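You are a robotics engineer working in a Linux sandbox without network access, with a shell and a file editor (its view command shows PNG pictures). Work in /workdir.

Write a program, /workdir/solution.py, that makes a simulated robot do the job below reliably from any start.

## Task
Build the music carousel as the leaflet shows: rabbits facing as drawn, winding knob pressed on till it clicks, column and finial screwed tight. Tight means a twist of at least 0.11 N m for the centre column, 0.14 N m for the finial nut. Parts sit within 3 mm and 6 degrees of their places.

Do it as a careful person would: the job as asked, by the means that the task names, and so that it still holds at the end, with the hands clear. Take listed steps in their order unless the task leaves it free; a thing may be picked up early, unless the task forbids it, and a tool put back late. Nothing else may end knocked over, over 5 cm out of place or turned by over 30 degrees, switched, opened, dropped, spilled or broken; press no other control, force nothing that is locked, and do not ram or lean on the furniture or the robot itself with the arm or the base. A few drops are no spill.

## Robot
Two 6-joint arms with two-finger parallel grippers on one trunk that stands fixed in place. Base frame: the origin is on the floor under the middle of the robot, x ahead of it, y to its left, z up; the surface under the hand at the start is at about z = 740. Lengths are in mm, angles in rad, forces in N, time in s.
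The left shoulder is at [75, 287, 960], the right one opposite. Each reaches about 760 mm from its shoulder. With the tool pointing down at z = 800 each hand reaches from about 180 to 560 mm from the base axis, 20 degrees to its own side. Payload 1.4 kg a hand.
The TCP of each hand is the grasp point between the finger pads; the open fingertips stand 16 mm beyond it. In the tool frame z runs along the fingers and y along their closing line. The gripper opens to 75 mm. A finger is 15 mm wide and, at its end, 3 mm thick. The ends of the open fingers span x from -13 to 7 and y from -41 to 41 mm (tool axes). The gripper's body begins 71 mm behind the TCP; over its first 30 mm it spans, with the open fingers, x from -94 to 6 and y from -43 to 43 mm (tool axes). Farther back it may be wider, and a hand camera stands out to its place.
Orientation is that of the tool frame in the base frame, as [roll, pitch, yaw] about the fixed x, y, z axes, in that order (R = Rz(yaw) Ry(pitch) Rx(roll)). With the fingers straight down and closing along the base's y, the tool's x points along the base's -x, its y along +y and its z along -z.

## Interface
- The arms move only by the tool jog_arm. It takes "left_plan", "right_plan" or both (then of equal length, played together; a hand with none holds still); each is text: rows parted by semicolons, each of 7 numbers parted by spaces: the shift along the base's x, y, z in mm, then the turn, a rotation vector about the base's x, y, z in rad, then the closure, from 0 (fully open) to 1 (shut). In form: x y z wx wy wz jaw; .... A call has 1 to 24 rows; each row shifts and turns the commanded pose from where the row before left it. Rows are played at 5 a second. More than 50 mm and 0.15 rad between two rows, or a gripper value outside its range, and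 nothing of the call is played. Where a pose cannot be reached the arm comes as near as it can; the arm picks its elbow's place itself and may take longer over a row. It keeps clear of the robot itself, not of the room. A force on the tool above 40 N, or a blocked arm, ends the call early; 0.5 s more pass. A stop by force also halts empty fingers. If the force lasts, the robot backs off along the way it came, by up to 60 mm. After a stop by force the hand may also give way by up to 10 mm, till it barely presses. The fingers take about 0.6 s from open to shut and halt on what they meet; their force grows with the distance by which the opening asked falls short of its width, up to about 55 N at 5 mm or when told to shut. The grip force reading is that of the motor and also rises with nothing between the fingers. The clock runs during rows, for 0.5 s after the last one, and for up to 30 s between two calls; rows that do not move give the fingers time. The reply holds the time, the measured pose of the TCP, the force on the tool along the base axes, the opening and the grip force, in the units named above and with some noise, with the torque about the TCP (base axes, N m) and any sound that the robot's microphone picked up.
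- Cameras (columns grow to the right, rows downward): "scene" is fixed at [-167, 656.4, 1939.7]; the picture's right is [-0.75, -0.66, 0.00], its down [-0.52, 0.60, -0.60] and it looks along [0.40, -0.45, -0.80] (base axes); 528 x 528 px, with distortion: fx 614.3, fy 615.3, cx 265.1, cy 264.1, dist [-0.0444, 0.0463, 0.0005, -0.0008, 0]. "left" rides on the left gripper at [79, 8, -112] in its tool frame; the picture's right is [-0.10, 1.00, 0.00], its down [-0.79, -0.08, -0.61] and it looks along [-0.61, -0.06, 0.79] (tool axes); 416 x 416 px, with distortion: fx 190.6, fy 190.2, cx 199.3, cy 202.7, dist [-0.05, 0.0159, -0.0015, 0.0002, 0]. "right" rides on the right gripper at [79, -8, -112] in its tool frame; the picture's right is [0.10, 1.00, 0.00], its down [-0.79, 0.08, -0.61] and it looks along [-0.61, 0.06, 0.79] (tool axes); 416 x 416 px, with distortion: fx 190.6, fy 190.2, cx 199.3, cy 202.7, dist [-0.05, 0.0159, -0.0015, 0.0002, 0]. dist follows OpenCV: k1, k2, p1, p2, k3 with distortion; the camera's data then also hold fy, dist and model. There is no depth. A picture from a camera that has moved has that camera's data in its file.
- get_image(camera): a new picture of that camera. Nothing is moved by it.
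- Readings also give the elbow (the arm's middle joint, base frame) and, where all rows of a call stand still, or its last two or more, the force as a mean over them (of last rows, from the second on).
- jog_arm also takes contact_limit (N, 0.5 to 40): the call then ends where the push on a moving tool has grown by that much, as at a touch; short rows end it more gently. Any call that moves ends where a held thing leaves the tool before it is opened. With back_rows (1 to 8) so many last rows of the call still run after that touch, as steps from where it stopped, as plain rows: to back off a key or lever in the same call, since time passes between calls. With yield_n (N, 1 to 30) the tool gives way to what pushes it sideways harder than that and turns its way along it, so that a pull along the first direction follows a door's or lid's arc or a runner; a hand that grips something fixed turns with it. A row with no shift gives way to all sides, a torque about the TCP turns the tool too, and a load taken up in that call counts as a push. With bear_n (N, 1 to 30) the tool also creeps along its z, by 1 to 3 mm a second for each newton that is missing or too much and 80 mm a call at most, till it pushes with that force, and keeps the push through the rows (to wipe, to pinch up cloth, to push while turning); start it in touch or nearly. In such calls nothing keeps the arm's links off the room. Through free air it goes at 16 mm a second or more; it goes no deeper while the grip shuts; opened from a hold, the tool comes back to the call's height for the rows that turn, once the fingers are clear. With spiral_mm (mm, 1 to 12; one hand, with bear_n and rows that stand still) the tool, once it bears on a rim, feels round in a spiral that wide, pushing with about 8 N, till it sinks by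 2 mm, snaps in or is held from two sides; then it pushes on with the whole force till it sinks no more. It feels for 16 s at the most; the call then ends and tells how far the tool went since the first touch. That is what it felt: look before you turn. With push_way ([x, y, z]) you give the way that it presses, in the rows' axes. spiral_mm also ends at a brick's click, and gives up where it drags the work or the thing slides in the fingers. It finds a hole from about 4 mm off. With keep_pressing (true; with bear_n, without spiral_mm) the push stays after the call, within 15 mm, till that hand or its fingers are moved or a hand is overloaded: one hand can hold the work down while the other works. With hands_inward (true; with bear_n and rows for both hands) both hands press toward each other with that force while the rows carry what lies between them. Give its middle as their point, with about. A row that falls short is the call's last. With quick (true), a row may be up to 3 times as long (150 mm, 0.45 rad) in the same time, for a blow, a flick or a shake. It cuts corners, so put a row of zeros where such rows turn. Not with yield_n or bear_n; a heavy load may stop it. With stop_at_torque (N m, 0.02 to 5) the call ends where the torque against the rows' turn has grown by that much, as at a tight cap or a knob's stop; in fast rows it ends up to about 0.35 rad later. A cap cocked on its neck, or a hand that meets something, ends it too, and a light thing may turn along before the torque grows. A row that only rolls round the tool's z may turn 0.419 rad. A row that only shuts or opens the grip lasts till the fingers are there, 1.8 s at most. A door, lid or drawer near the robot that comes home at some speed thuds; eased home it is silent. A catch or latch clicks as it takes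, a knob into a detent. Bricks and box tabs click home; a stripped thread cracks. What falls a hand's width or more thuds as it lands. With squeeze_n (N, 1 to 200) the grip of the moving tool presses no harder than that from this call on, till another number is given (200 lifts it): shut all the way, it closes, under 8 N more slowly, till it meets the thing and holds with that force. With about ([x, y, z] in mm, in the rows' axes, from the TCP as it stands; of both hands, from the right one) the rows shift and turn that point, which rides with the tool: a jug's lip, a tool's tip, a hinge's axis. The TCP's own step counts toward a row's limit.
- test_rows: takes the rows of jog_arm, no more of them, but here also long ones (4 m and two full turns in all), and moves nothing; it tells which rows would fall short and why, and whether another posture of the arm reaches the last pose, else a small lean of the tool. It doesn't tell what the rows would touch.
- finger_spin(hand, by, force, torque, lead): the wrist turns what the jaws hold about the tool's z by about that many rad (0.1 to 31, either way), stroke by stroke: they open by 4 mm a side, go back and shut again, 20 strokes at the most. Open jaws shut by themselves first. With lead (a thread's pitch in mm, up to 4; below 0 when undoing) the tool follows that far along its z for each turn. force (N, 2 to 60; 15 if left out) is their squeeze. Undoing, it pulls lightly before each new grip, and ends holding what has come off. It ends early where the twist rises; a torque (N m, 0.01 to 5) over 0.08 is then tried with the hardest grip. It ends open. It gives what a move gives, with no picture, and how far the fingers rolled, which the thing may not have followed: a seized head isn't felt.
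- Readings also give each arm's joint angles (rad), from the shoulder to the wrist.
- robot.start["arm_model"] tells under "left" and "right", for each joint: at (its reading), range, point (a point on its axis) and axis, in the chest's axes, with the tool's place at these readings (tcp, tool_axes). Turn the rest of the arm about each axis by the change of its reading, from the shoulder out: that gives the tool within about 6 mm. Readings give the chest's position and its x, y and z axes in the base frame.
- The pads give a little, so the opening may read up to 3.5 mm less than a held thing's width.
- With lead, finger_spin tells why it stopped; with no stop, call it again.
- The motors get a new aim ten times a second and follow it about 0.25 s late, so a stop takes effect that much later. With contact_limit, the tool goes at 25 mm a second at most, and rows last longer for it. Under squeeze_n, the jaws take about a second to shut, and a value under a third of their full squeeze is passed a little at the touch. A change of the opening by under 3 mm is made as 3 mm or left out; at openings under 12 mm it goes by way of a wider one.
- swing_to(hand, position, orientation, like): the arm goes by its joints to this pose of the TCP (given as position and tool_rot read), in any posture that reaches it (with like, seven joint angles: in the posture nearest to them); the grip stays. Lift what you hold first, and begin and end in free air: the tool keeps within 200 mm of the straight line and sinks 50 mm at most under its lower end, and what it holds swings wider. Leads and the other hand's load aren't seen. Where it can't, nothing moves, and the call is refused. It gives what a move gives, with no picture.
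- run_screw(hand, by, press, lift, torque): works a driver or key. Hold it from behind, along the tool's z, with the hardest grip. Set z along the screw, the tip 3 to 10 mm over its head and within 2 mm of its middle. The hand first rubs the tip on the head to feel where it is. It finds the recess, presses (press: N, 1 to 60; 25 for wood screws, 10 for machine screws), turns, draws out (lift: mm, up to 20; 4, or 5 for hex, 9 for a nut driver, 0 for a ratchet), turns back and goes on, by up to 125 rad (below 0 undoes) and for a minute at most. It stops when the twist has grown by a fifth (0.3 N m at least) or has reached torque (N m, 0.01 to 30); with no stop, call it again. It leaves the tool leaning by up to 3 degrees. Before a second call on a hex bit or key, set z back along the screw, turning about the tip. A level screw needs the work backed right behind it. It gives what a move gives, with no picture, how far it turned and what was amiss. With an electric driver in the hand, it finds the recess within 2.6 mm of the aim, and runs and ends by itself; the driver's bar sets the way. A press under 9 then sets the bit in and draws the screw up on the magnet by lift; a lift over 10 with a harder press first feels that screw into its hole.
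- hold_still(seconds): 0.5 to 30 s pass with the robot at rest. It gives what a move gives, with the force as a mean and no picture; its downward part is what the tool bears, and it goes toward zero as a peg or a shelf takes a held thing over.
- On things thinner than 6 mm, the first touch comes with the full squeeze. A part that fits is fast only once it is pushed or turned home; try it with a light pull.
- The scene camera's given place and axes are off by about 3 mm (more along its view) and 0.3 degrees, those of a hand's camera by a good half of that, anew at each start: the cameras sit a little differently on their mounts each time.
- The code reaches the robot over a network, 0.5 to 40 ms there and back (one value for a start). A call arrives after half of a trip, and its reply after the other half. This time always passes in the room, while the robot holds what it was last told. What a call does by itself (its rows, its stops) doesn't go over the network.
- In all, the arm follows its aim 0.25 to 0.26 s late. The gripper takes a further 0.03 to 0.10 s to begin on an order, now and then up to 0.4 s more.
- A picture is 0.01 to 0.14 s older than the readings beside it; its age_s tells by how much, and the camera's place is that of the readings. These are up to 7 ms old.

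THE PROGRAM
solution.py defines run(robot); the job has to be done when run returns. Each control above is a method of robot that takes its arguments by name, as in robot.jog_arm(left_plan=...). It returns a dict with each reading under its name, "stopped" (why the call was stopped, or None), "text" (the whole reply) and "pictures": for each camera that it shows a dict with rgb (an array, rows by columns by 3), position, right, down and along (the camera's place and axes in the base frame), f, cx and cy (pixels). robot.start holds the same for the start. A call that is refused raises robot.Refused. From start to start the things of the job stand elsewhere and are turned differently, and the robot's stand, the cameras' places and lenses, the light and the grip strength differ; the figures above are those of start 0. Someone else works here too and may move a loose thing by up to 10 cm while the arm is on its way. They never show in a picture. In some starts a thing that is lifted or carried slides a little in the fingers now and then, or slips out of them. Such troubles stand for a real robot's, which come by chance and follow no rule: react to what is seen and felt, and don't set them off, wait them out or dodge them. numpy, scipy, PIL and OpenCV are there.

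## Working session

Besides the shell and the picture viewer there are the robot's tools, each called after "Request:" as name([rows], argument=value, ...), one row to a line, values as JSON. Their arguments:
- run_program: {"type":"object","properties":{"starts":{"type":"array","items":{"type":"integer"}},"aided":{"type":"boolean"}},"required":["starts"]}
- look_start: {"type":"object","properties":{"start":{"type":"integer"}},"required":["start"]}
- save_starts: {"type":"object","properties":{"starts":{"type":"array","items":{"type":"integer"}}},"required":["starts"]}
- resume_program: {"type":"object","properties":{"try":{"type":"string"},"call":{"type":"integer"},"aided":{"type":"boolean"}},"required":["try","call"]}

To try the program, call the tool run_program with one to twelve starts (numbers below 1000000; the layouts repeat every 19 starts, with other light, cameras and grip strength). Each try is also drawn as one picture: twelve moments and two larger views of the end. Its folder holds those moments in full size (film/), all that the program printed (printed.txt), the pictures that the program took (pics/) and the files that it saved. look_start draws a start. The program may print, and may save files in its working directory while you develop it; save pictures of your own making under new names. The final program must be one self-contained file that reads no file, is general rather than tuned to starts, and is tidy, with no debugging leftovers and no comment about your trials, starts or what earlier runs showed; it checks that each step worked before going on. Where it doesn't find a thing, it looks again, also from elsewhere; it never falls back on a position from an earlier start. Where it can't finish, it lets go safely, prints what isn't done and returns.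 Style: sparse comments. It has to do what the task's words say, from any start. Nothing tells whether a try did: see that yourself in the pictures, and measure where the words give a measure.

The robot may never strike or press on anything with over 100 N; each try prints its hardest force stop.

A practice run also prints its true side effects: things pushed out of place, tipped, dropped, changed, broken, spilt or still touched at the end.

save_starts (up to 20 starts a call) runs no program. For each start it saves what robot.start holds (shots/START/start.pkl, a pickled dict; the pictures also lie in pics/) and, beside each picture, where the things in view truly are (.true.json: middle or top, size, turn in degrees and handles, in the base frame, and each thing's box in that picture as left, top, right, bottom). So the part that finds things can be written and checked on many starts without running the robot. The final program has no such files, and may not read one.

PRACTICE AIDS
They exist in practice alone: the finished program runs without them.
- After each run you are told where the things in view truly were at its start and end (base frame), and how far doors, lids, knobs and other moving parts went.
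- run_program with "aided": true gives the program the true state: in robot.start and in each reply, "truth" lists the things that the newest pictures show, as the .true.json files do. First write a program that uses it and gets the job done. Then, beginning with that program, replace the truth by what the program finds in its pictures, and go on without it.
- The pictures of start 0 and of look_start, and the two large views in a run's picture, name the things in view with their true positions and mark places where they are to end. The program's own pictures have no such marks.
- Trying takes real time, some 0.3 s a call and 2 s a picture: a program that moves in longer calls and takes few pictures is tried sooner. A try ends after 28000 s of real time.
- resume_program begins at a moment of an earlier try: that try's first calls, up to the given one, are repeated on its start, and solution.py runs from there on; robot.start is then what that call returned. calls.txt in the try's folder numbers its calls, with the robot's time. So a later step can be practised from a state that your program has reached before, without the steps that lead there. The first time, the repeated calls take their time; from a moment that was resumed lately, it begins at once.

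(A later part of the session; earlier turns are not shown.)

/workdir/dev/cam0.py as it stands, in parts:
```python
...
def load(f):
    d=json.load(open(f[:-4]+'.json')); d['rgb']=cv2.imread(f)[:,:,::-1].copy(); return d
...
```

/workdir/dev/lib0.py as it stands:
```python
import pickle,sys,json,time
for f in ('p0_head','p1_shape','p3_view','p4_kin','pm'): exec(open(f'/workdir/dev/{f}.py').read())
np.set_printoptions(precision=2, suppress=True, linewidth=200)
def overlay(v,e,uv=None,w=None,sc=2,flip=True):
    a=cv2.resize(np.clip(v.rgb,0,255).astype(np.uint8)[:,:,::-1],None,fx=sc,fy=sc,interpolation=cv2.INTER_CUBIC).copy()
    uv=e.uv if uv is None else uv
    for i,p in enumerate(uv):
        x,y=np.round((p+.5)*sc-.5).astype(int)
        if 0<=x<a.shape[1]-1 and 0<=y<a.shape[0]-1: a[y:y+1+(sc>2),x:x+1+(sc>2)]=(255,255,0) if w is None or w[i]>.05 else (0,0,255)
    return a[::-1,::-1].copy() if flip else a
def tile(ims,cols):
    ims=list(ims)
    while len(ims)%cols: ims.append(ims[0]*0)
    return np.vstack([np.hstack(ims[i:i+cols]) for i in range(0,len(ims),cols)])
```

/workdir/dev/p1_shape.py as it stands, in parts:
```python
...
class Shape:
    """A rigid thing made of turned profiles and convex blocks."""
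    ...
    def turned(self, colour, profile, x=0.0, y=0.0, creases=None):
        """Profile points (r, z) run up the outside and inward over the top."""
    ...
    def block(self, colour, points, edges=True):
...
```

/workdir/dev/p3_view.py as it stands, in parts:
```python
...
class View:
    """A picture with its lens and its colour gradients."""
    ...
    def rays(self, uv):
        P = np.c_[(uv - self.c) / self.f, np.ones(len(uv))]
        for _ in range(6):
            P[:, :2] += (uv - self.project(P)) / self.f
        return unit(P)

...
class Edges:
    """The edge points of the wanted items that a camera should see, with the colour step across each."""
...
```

View /workdir/start0/pics/000_scene.png

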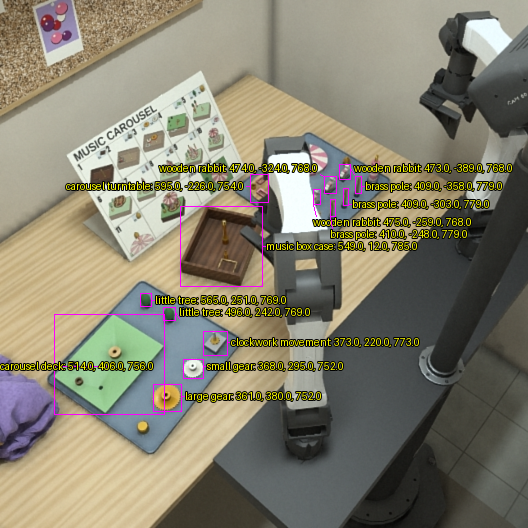

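```bash
cd /workdir; python -c "
import pickle
c,D=pickle.load(open('dev/ba3.pkl','rb'))
print({k:round(float(v),2) for k,v in D.items()})
"; cat dev/mont.py dev/crop.py; ls v sv shots/0 shots/0/pics; cat shots/0/pics/*scene.true.json | head -50
```

```text
{'ch': 43.34, 'cw': 8.0, 'cf': 7.58, 'sx': 20.0, 'sy': 0.0, 'sr': 3.64, 'shr': 7.78, 'shz': 24.54, 'sz': 89.84, 'px': -28.09, 'py': -16.97, 'pr': 2.74, 'phr': 4.87, 'phz': 24.02, 'pz': 39.28, 'fx': -57.99, 'fy': -27.88, 'fa': 44.46, 'fb': 36.93, 'fw': 2.41, 'fz': 12.22, 'mh': 15.2, 'mx': 0.0, 'my': 0.0, 'mpr': 10.01, 'mpz0': 18.05, 'mpz': 21.81, 'mr': 2.84, 'mz': 56.36, 'g1r': 21.25, 'g1t': 3.91, 'g1h': 7.87, 'g1i': 2.66, 'g1z': 15.0, 'g2r': 29.01, 'g2t': 3.62, 'g2h': 9.2, 'g2i': 4.21, 'g2z': 15.0, 'd0': 6.0, 'd1': 10.62, 'dhx': 20.0, 'dhy': 0.0, 'dhr': 12.85, 'dhi': 4.3, 'dhz': 21.75, 't1x': -73.99, 't1y': 18.24, 't2x': -51.99, 't2y': 55.39, 'tr': 7.78, 'ti': 3.99, 'tz': 19.09, 'kx': -57.81, 'ky': -28.19, 'kr': 4.4, 'tt': 6.0, 'thr': 10.99, 'thi': 4.14, 'thz': 18.0, 'rr': 35.97, 'ra': 24.91, 'rb': 11.03, 'rw': 3.12, 'rz': 12.82, 'pp': 49.0, 'ppr': 7.38, 'ppi': 4.08, 'ppz': 16.39, 'nr': 11.14, 'nz0': 15.0, 'nz': 17.0, 'nr1': 9.0, 'er0': 12.0, 'ez0': 16.0, 'er1': 11.32, 'ez1': 20.0, 'er2': 11.27, 'ez2': 33.5, 'er3': 5.01, 'ez3': 46.78, 'etr': 4.53, 'ha': 8.05, 'hi': 5.39, 'hz': 11.92, 'ta': 7.98, 'tai': 5.0, 'taz': 8.51, 'ca': 15.07, 'cai': 12.39, 'caz': 9.69, 'rha': 27.06, 'rhb': 13.23, 'rhw': 2.29, 'rhz': 6.9, 'cr': 10.86, 'cz': 71.56, 'csr': 3.86, 'csz': 95.38, 'ur': 10.63, 'uz0': 11.72, 'uz': 25.38, 'ur1': 2.4, 'yr': 59.97, 'yz0': 10.77, 'yz1': 24.62, 'yh': 11.37, 'yi': 4.22, 'yz': 34.75, 'A': 319.67, 'B': 299.87, 'mw': 4.0, 'mrim': 11.29, 'mvx': 115.0, 'mvy': -105.0, 'g1x': 40.0, 'g1y': -100.0, 'g2x': -45.0, 'g2y':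 -95.0, 'dkx': -50.0, 'dky': 60.0, 'e1x': 110.0, 'e1y': 20.0, 'e2x': 110.0, 'e2y': 90.0, 'knx': -125.29, 'kny': -99.72, 'ttx': -85.0, 'tty': 75.0, 'cnx': 60.0, 'cny': 75.0, 'rbx': -115.0, 'rby': -45.0, 'plx': -115.0, 'ply': -110.0, 'clx': 121.83, 'cly': -110.0, 'fnx': 129.68, 'fny': -15.11, 'lx': 443.06, 'ly': 19.11, 'la': -88.47, 'rx': 461.95, 'ry': -641.12, 'ra_': -88.12, 'cx': 448.0, 'cy': -321.0, 'cyaw': -74.0, 'mch': 1.2, 'bl': 24.28, 'bw': 9.59, 'bh': 11.6, 'bt': 9.91, 'ma': 41.15, 'mb': 33.41}
import sys,cv2,numpy as np
# mont.py out scale cols files...
out,sc,cols=sys.argv[1],float(sys.argv[2]),int(sys.argv[3])
ims=[]
for f in sys.argv[4:]:
    a=cv2.imread(f)
    if 'scene' not in f and 'film' not in f: a=a[::-1,::-1]
    n=int(416*sc)
    a=cv2.resize(a,(n,n),interpolation=cv2.INTER_CUBIC)
    cv2.putText(a,f.split('/')[-1][:-4],(4,14),0,0.45,(0,255,255),1)
    ims.append(a)
while len(ims)%cols: ims.append(ims[0]*0)
cv2.imwrite(out,np.vstack([np.hstack(ims[i:i+cols]) for i in range(0,len(ims),cols)]))
import sys,cv2,numpy as np
# crop.py out scale cols r0 r1 c0 c1 files  (upright coordinates)
out,sc,cols=sys.argv[1],float(sys.argv[2]),int(sys.argv[3]); r0,r1,c0,c1=map(int,sys.argv[4:8])
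ims=[]
for f in sys.argv[8:]:
    a=cv2.imread(f)[::-1,::-1][r0:r1,c0:c1]
    a=cv2.resize(a,None,fx=sc,fy=sc,interpolation=cv2.INTER_CUBIC)
    cv2.putText(a,f.split('/')[-1][:-4],(4,14),0,0.45,(0,255,255),1)
    ims.append(a)
while len(ims)%cols: ims.append(ims[0]*0)
cv2.imwrite(out,np.vstack([np.hstack(ims[i:i+cols]) for i in range(0,len(ims),cols)]))
shots/0:
pics
start.pkl

shots/0/pics:
000_left.json
000_left.png
000_left.true.json
000_right.json
000_right.png
000_right.true.json
000_scene.json
000_scene.png
000_scene.true.json

sv:
00_scene.png
01_right.png
02_right.png
03_right.png
04_right.png
05_right.png
06_right.png
07_right.png
08_right.png
09_right.png
10_right.png
11_right.png
12_right.png
13_right.png
14_right.png
15_right.png
16_right.png
17_right.png
18_right.png
19_right.png
20_right.png
21_right.png
22_right.png
23_right.png
24_right.png
25_right.png
26_right.png
27_right.png
28_right.png
29_right.png
30_right.png
31_right.png
32_right.png
33_right.png
34_right.png
35_right.png
36_right.png
37_right.png
38_right.png
39_right.png
40_right.png
41_right.png
42_right.png
g00.png
g01.png
g02.png
g03.png
g04.png
g05.png
g06.png
g07.png
g08.png
g09.png
g10.png
g11.png
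g12.png
g13.png

v:
a.png
b.png
m1.png
m2.png
s0.png
{"time_s": 0.0, "things": [{"name": "music box case", "centre": [549.0, 12.0, 785.0], "size": [190.0, 150.0, 90.0], "yaw": -64.0, "tilt": 0, "foot_top_z": [740.0, 830.0], "box": [180, 206, 262, 286]}, {"name": "clockwork movement", "centre": [373.0, 220.0, 773.0], "size": [42.0, 34.0, 57.0], "yaw": -82.0, "tilt": 0, "foot_top_z": [745.0, 802.0], "box": [203, 331, 227, 355]}, {"name": "small gear", "centre": [368.0, 295.0, 752.0], "size": [41.0, 41.0, 15.0], "yaw": -82.0, "tilt": 0, "foot_top_z": [745.0, 760.0], "box": [183, 359, 203, 378]}, {"name": "large gear", "centre": [361.0, 380.0, 752.0], "size": [54.0, 54.0, 15.0], "yaw": -82.0, "tilt": 0, "foot_top_z": [745.0, 760.0], "box": [153, 384, 181, 411]}, {"name": "carousel deck", "centre": [514.0, 406.0, 756.0], "size": [190.0, 150.0, 22.0], "yaw": -82.0, "tilt": 0, "foot_top_z": [745.0, 767.0], "box": [54, 314, 164, 414]}, {"name": "carousel turntable", "centre": [595.0, -226.0, 754.0], "size": [112.0, 112.0, 18.0], "yaw": -91.0, "tilt": 0, "foot_top_z": [745.0, 763.0], "box": [250, 174, 268, 202]}, {"name": "little tree", "centre": [496.0, 242.0, 769.0], "size": [23.0, 23.0, 49.0], "yaw": -82.0, "tilt": 0, "foot_top_z": [745.0, 794.0], "box": [163, 307, 175, 320]}, {"name": "little tree", "centre": [565.0, 251.0, 769.0], "size": [23.0, 23.0, 49.0], "yaw": -82.0, "tilt": 0, "foot_top_z": [745.0, 794.0], "box": [140, 293, 151, 306]}, {"name": "wooden rabbit", "centre": [476.0, -194.0, 768.0], "size": [37.0, 10.0, 46.0], "yaw": -91.0, "tilt": 0, "foot_top_z": [745.0, 791.0]}, {"name": "brass pole", "centre": [411.0, -193.0, 779.0], "size": [8.0, 8.0, 68.0], "yaw": -91.0, "tilt": 0, "foot_top_z": [745.0, 813.0]}, {"name": "wooden rabbit", "centre": [475.0, -259.0, 768.0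], "size": [37.0, 10.0, 46.0], "yaw": -91.0, "tilt": 0, "foot_top_z": [745.0, 791.0], "box": [313, 189, 320, 204]}, {"name": "brass pole", "centre": [410.0, -248.0, 779.0], "size": [8.0, 8.0, 68.0], "yaw": -91.0, "tilt": 0, "foot_top_z": [745.0, 813.0], "box": [330, 199, 335, 216]}, {"name": "wooden rabbit", "centre": [474.0, -324.0, 768.0], "size": [37.0, 10.0, 46.0], "yaw": -91.0, "tilt": 0, "foot_top_z": [745.0, 791.0], "box": [324, 176, 336, 193]}, {"name": "brass pole", "centre": [409.0, -303.0, 779.0], "size": [8.0, 8.0, 68.0], "yaw": -91.0, "tilt": 0, "foot_top_z": [745.0, 813.0], "box": [343, 188, 348, 205]}, {"name": "wooden rabbit", "centre": [473.0, -389.0, 768.0], "size": [37.0, 10.0, 46.0], "yaw": -91.0, "tilt": 0, "foot_top_z": [745.0, 791.0], "box": [339, 164, 350, 179]}, {"name": "brass pole", "centre": [409.0, -358.0, 779.0], "size": [8.0, 8.0, 68.0], "yaw": -91.0, "tilt": 0, "foot_top_z": [745.0, 813.0], "box": [355, 176, 361, 193]}]}
```

```bash
cd /workdir; python dev/mont.py v/a.png 1.2 3 sv/g00.png sv/g01.png sv/g02.png sv/g03.png sv/g04.png sv/g05.png;  python dev/mont.py v/b.png 1.0 4 sv/g06.png sv/g07.png sv/g08.png sv/g09.png sv/g10.png sv/g11.png sv/g12.png sv/g13.png; python dev/mont.py v/m1.png 1.0 4 sv/2[0-9]_right.png sv/3[0-1]_right.png
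```

```text
(no output)
```

View /workdir/v/a.png

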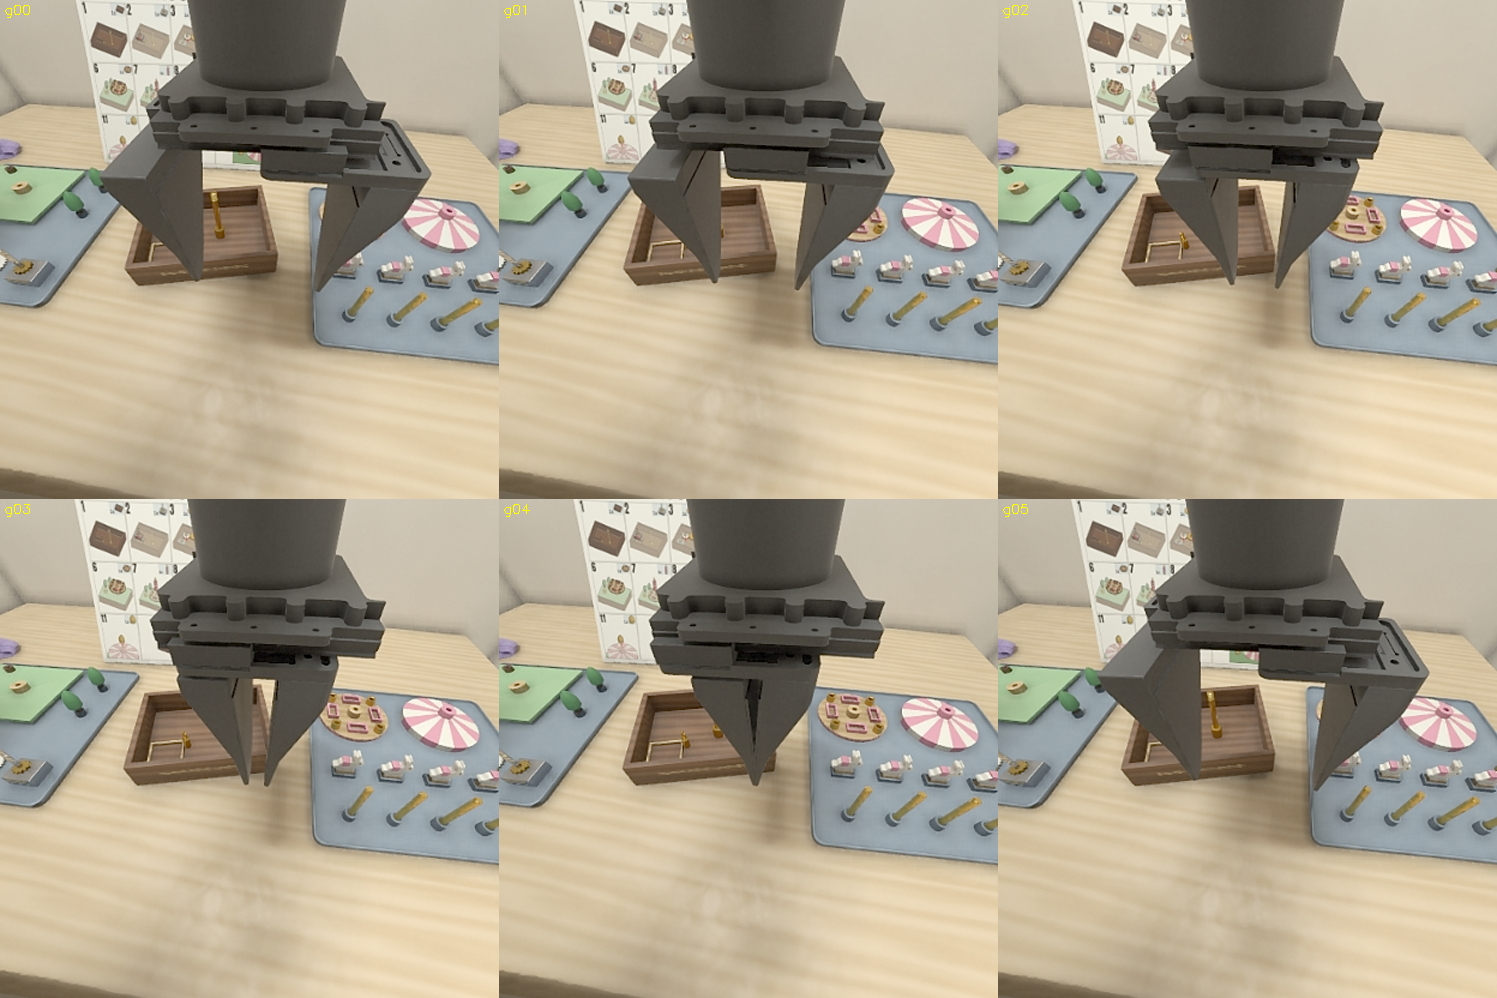

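View /workdir/v/b.png

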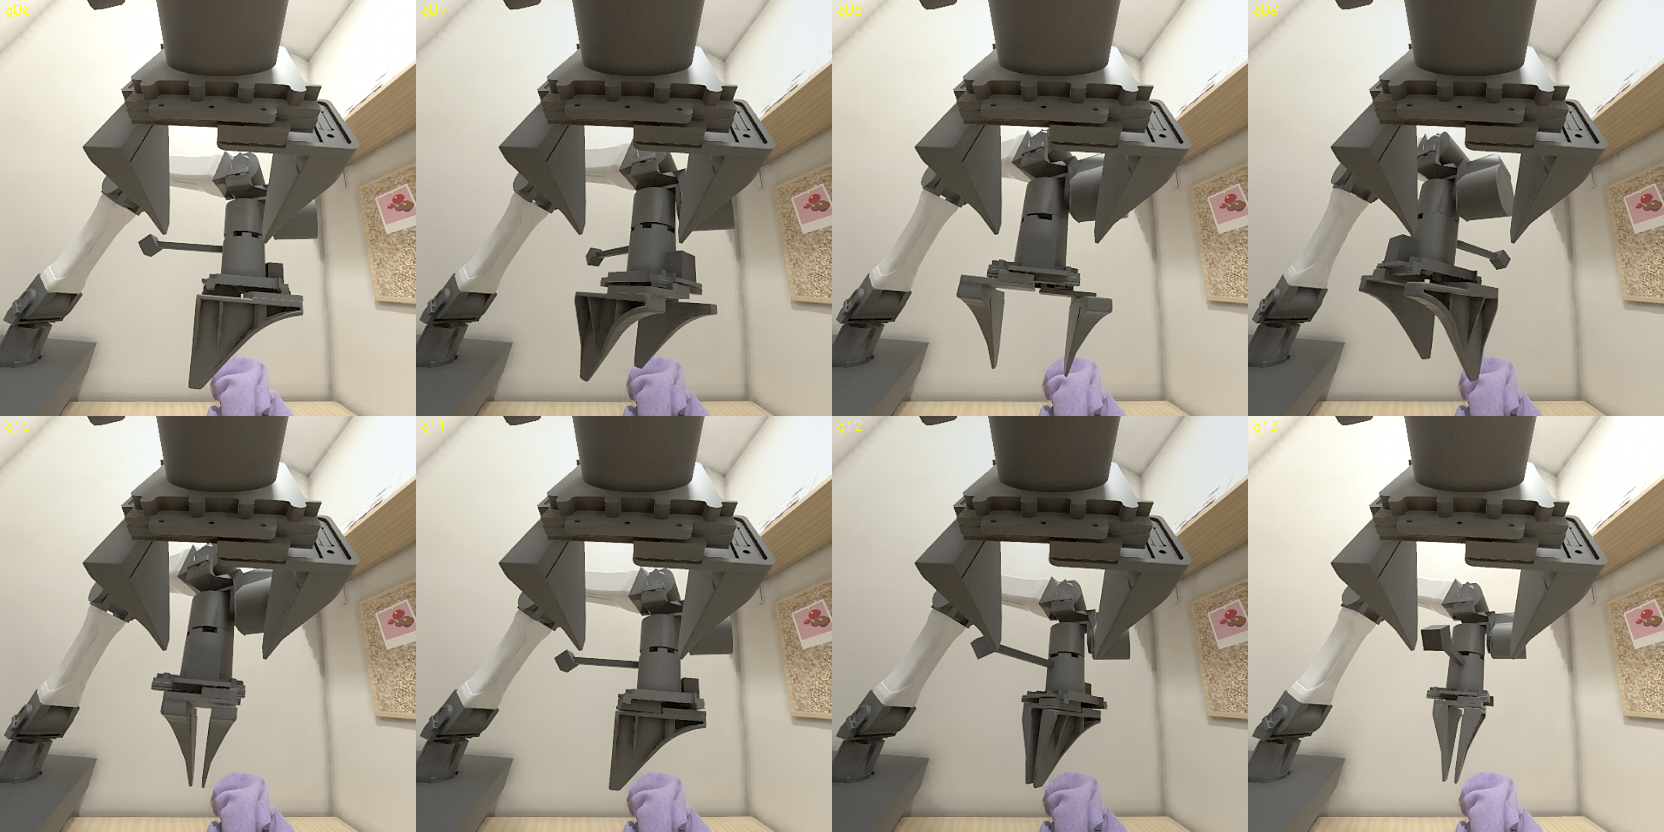

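View /workdir/v/m1.png

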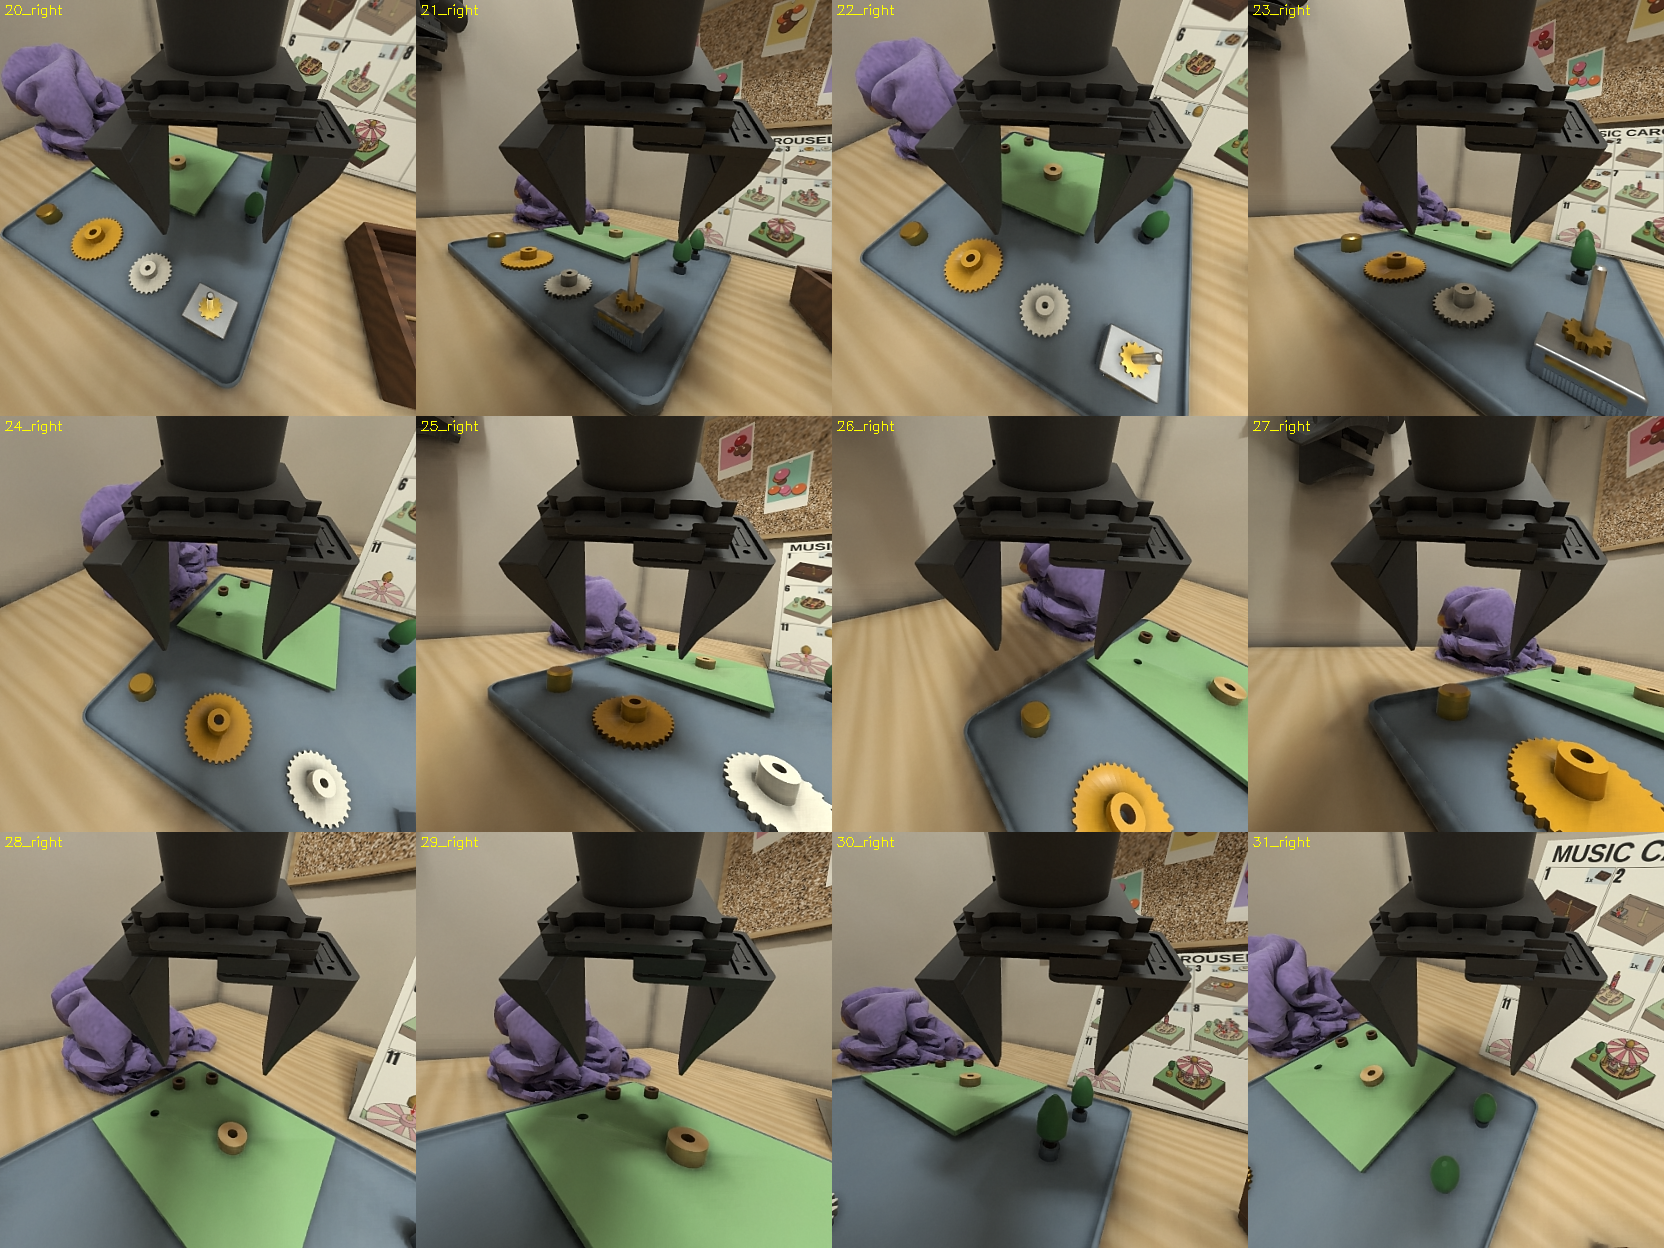

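```bash
cd /workdir; cat > /tmp/tri.py <<'E'
exec(open('/workdir/dev/lib0.py').read())
L,S=pickle.load(open('runs/005_start8/log.pkl','rb'))
print(len(L),len(S), list(S[0].keys()) if isinstance(S[0],dict) else type(S[0]))
v=View(L[0]['pictures']['right'])
M=np.array([[.0968,-.7868,-.6096,79.38],[.9953,.0766,.0591,-7.35],[.0002,-.6125,.7905,-112.43],[0,0,0,1]])
ops=[74.9,26,9.9,0]
pts={'Ltip':[(284,611),(376,622),(406,624),(428,626)],'Ltop':[(42,354),(185,356),(234,358),(272,356)],'Llow':[(57,388),(196,396),(241,398),(279,400)],'Lknee':[(226,548),(333,562),(367,568)],
'Rtip':[(585,638),(489,632),(456,628)],'Rtop':[(868,343),(693,325),(636,322),(594,318)],'Rlow':[(790,462),(652,440),(603,432),(568,425)],'Rknee':[(645,578),(525,570),(490,565)]}
for k,P in pts.items():
    sg=1 if k[0]=='L' else -1
    uv=415-(np.array(P)/3+[70,30]-1/3)
    D=v.rays(uv)@M[:3,:3].T
    A=np.zeros((3,3));b=np.zeros(3)
    for d,o in zip(D,ops):
        Q=np.eye(3)-np.outer(d,d); A+=Q; b+=Q@(M[:3,3]-[0,sg*o/2,0])
    print(k,np.linalg.solve(A,b))
E
python /tmp/tri.py; python dev/crop.py v/a.png 5 2 240 400 170 330 sv/g06.png sv/g07.png sv/g08.png sv/g11.png; python dev/crop.py v/b.png 5 1 50 260 70 370 sv/g06.png
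```

```text
40 52 <class 'tuple'>
Ltip [ 6.41  2.63 14.85]
Ltop [  7.2   25.39 -62.21]
Llow [  8.65  25.38 -55.86]
Lknee [  7.26  10.06 -11.21]
Rtip [ 6.35 -0.07 15.12]
Rtop [  4.57 -22.23 -69.93]
Rlow [  3.84 -22.36 -48.67]
Rknee [  8.1   -6.14 -15.14]
```

View /workdir/v/b.png

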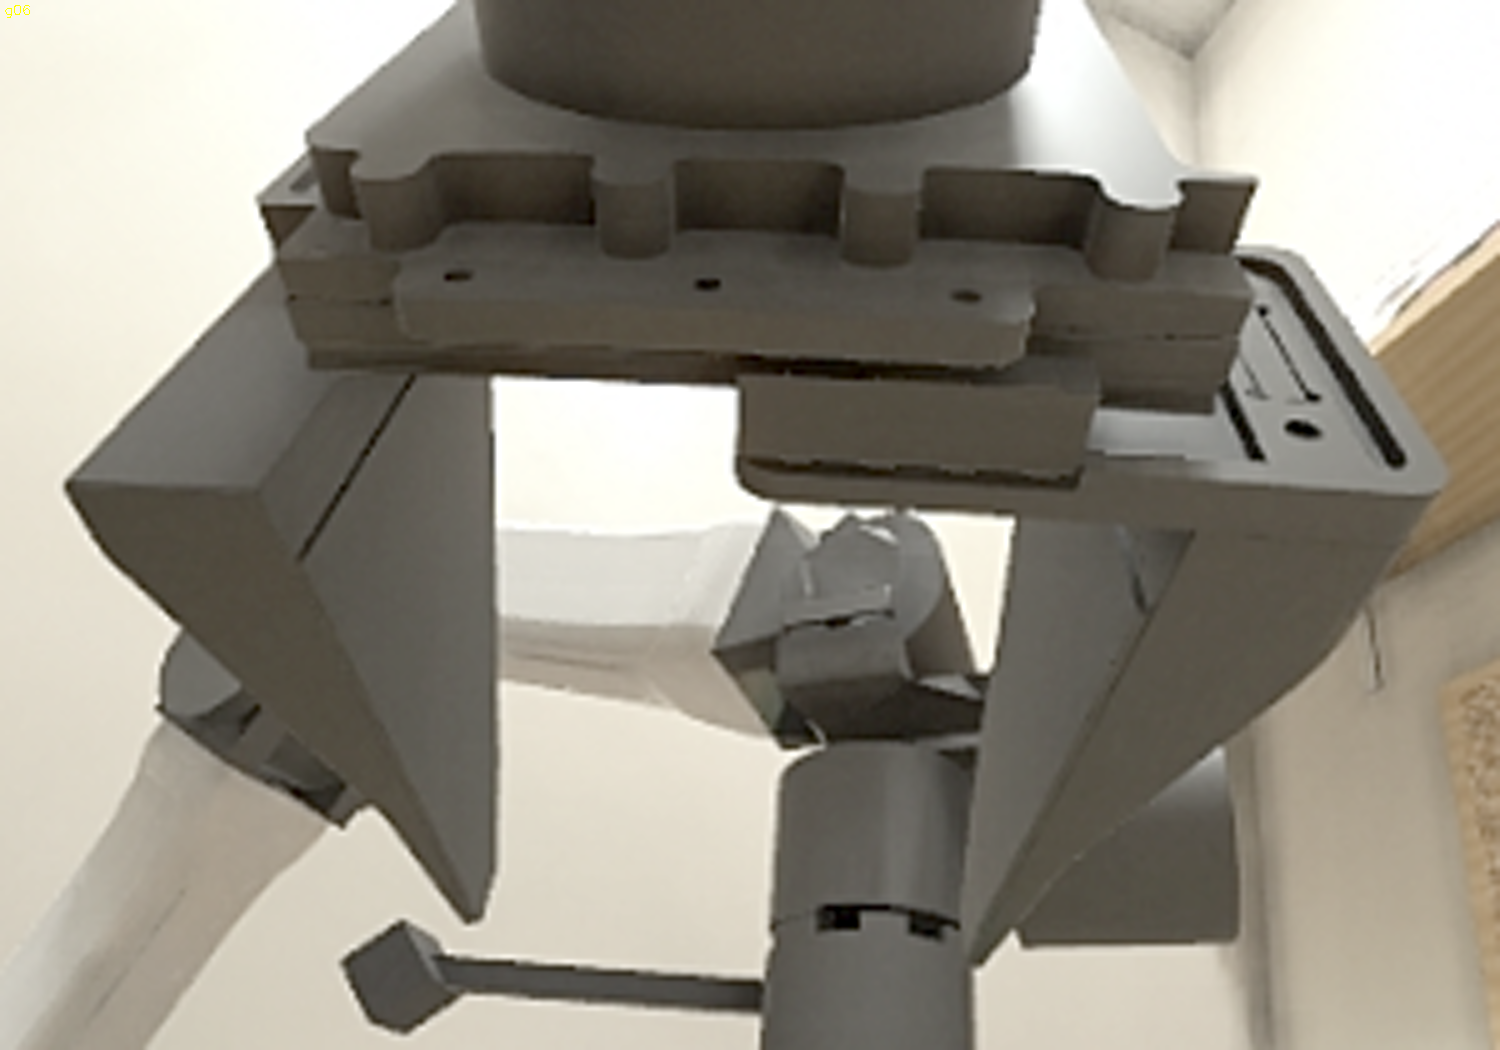

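View /workdir/v/a.png

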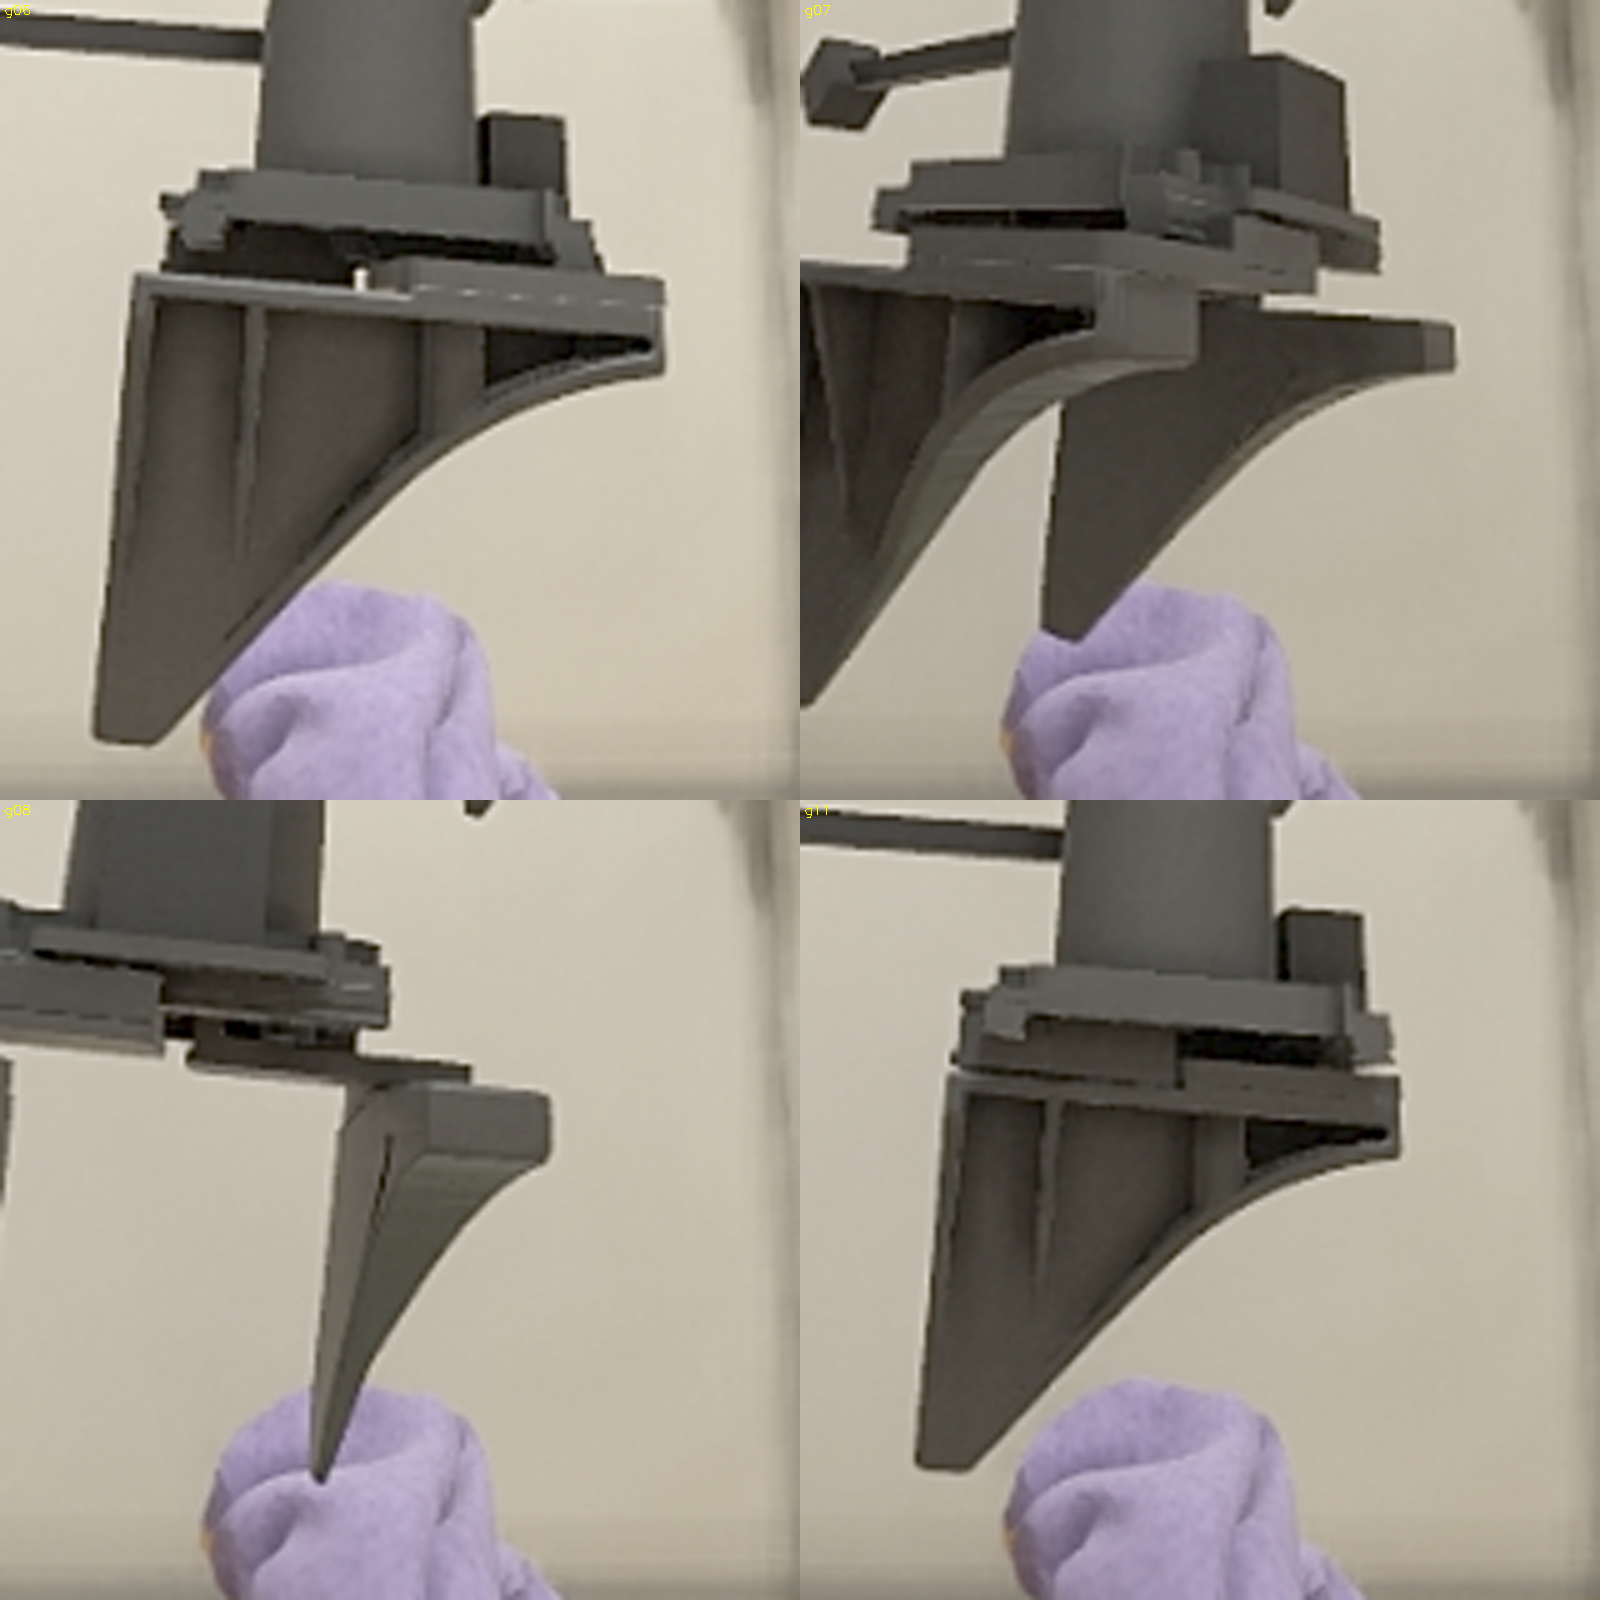

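```bash
cd /workdir; cat > dev/gfit.py <<'E'
exec(open('/workdir/dev/lib0.py').read())
TABLE=-1e4
L,S=pickle.load(open('/workdir/runs/005_start8/log.pkl','rb'))
M=np.array([[.0968,-.7868,-.6096,79.38],[.9953,.0766,.0591,-7.35],[.0002,-.6125,.7905,-112.43],[0,0,0,1]])
u,_,vt=np.linalg.svd(M[:3,:3]); M[:3,:3]=u@vt
Z=[15.5,0,-12,-30,-42,-50,-56,-63]
G=dict(zt=15.5,xf=6.3,zb=-63,i0=0,i1=0,my=0)
for k,(b,o) in enumerate(zip([-4,-15,-24,-39,-53,-68,-94,-94],[2.5,5,8.5,14,19,22.5,24,24])): G['b%d'%k]=b; G['o%d'%k]=o
G.update(bx=0,by=43,bz=-71,bz1=-85,cr=30,cx=-44,px=5,pz0=-69,pz1=-64,py=-36,po=22.5)
def finger(g,s):
    sh=Shape(); secs=[]
    for k,z in enumerate(Z):
        z=g['zt'] if k==0 else g['zb'] if k==7 else z
        i=g['i0']+g['i1']*(15.5-z)/80
        secs.append([(x,s*y,z) for x in (g['xf'],g['b%d'%k]) for y in (i,g['o%d'%k])])
    for a,b in zip(secs,secs[1:]): sh.block(DARK,a+b)
    if s<0: sh.block(DARK,[(x,y,z) for x in (g['px'],-44) for y in (-g['py'],-g['po']) for z in (g['pz0'],g['pz1'])])
    return sh
def body(g):
    return Shape().block(DARK,[(x,y,z) for x in (g['bx'],-88) for y in (-g['by'],g['by']) for z in (g['bz'],g['bz1'])]).turned(DARK,[(g['cr'],-170),(g['cr'],g['bz1'])],g['cx'])
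def items(g,op): return [(finger(g,1),at(0,op/2)),(finger(g,-1),at(0,-op/2)),(body(g),np.eye(4))]
ops=[74.9,49.9,26,9.9,0,74.9]+[74.9]*8
views=[View(r['pictures']['right']) for r in L[:14]]
if __name__=='__main__':
    ims=[]
    for k in (6,1,2,4):
        it=items(G,ops[k]); e=Edges(views[k],M,it,range(3)); ims.append(overlay(views[k],e,sc=3)[60:800,150:1150])
    cv2.imwrite('/workdir/v/a.png',tile(ims,2))
    print([ (s[0] if not isinstance(s[0],dict) else list(s[0])) for s in S[:3]], [type(x) for x in S[0]])
E
python dev/gfit.py
```

```text
[array([-0.02,  0.51,  0.  ,  1.58,  0.88,  1.57, -0.02]), array([-0.02,  0.52,  0.  ,  1.58,  0.88,  1.58, -0.02]), array([-0.02,  0.52,  0.  ,  1.58,  0.89,  1.58, -0.01])] [<class 'numpy.ndarray'>, <class 'numpy.ndarray'>, <class 'list'>]
```

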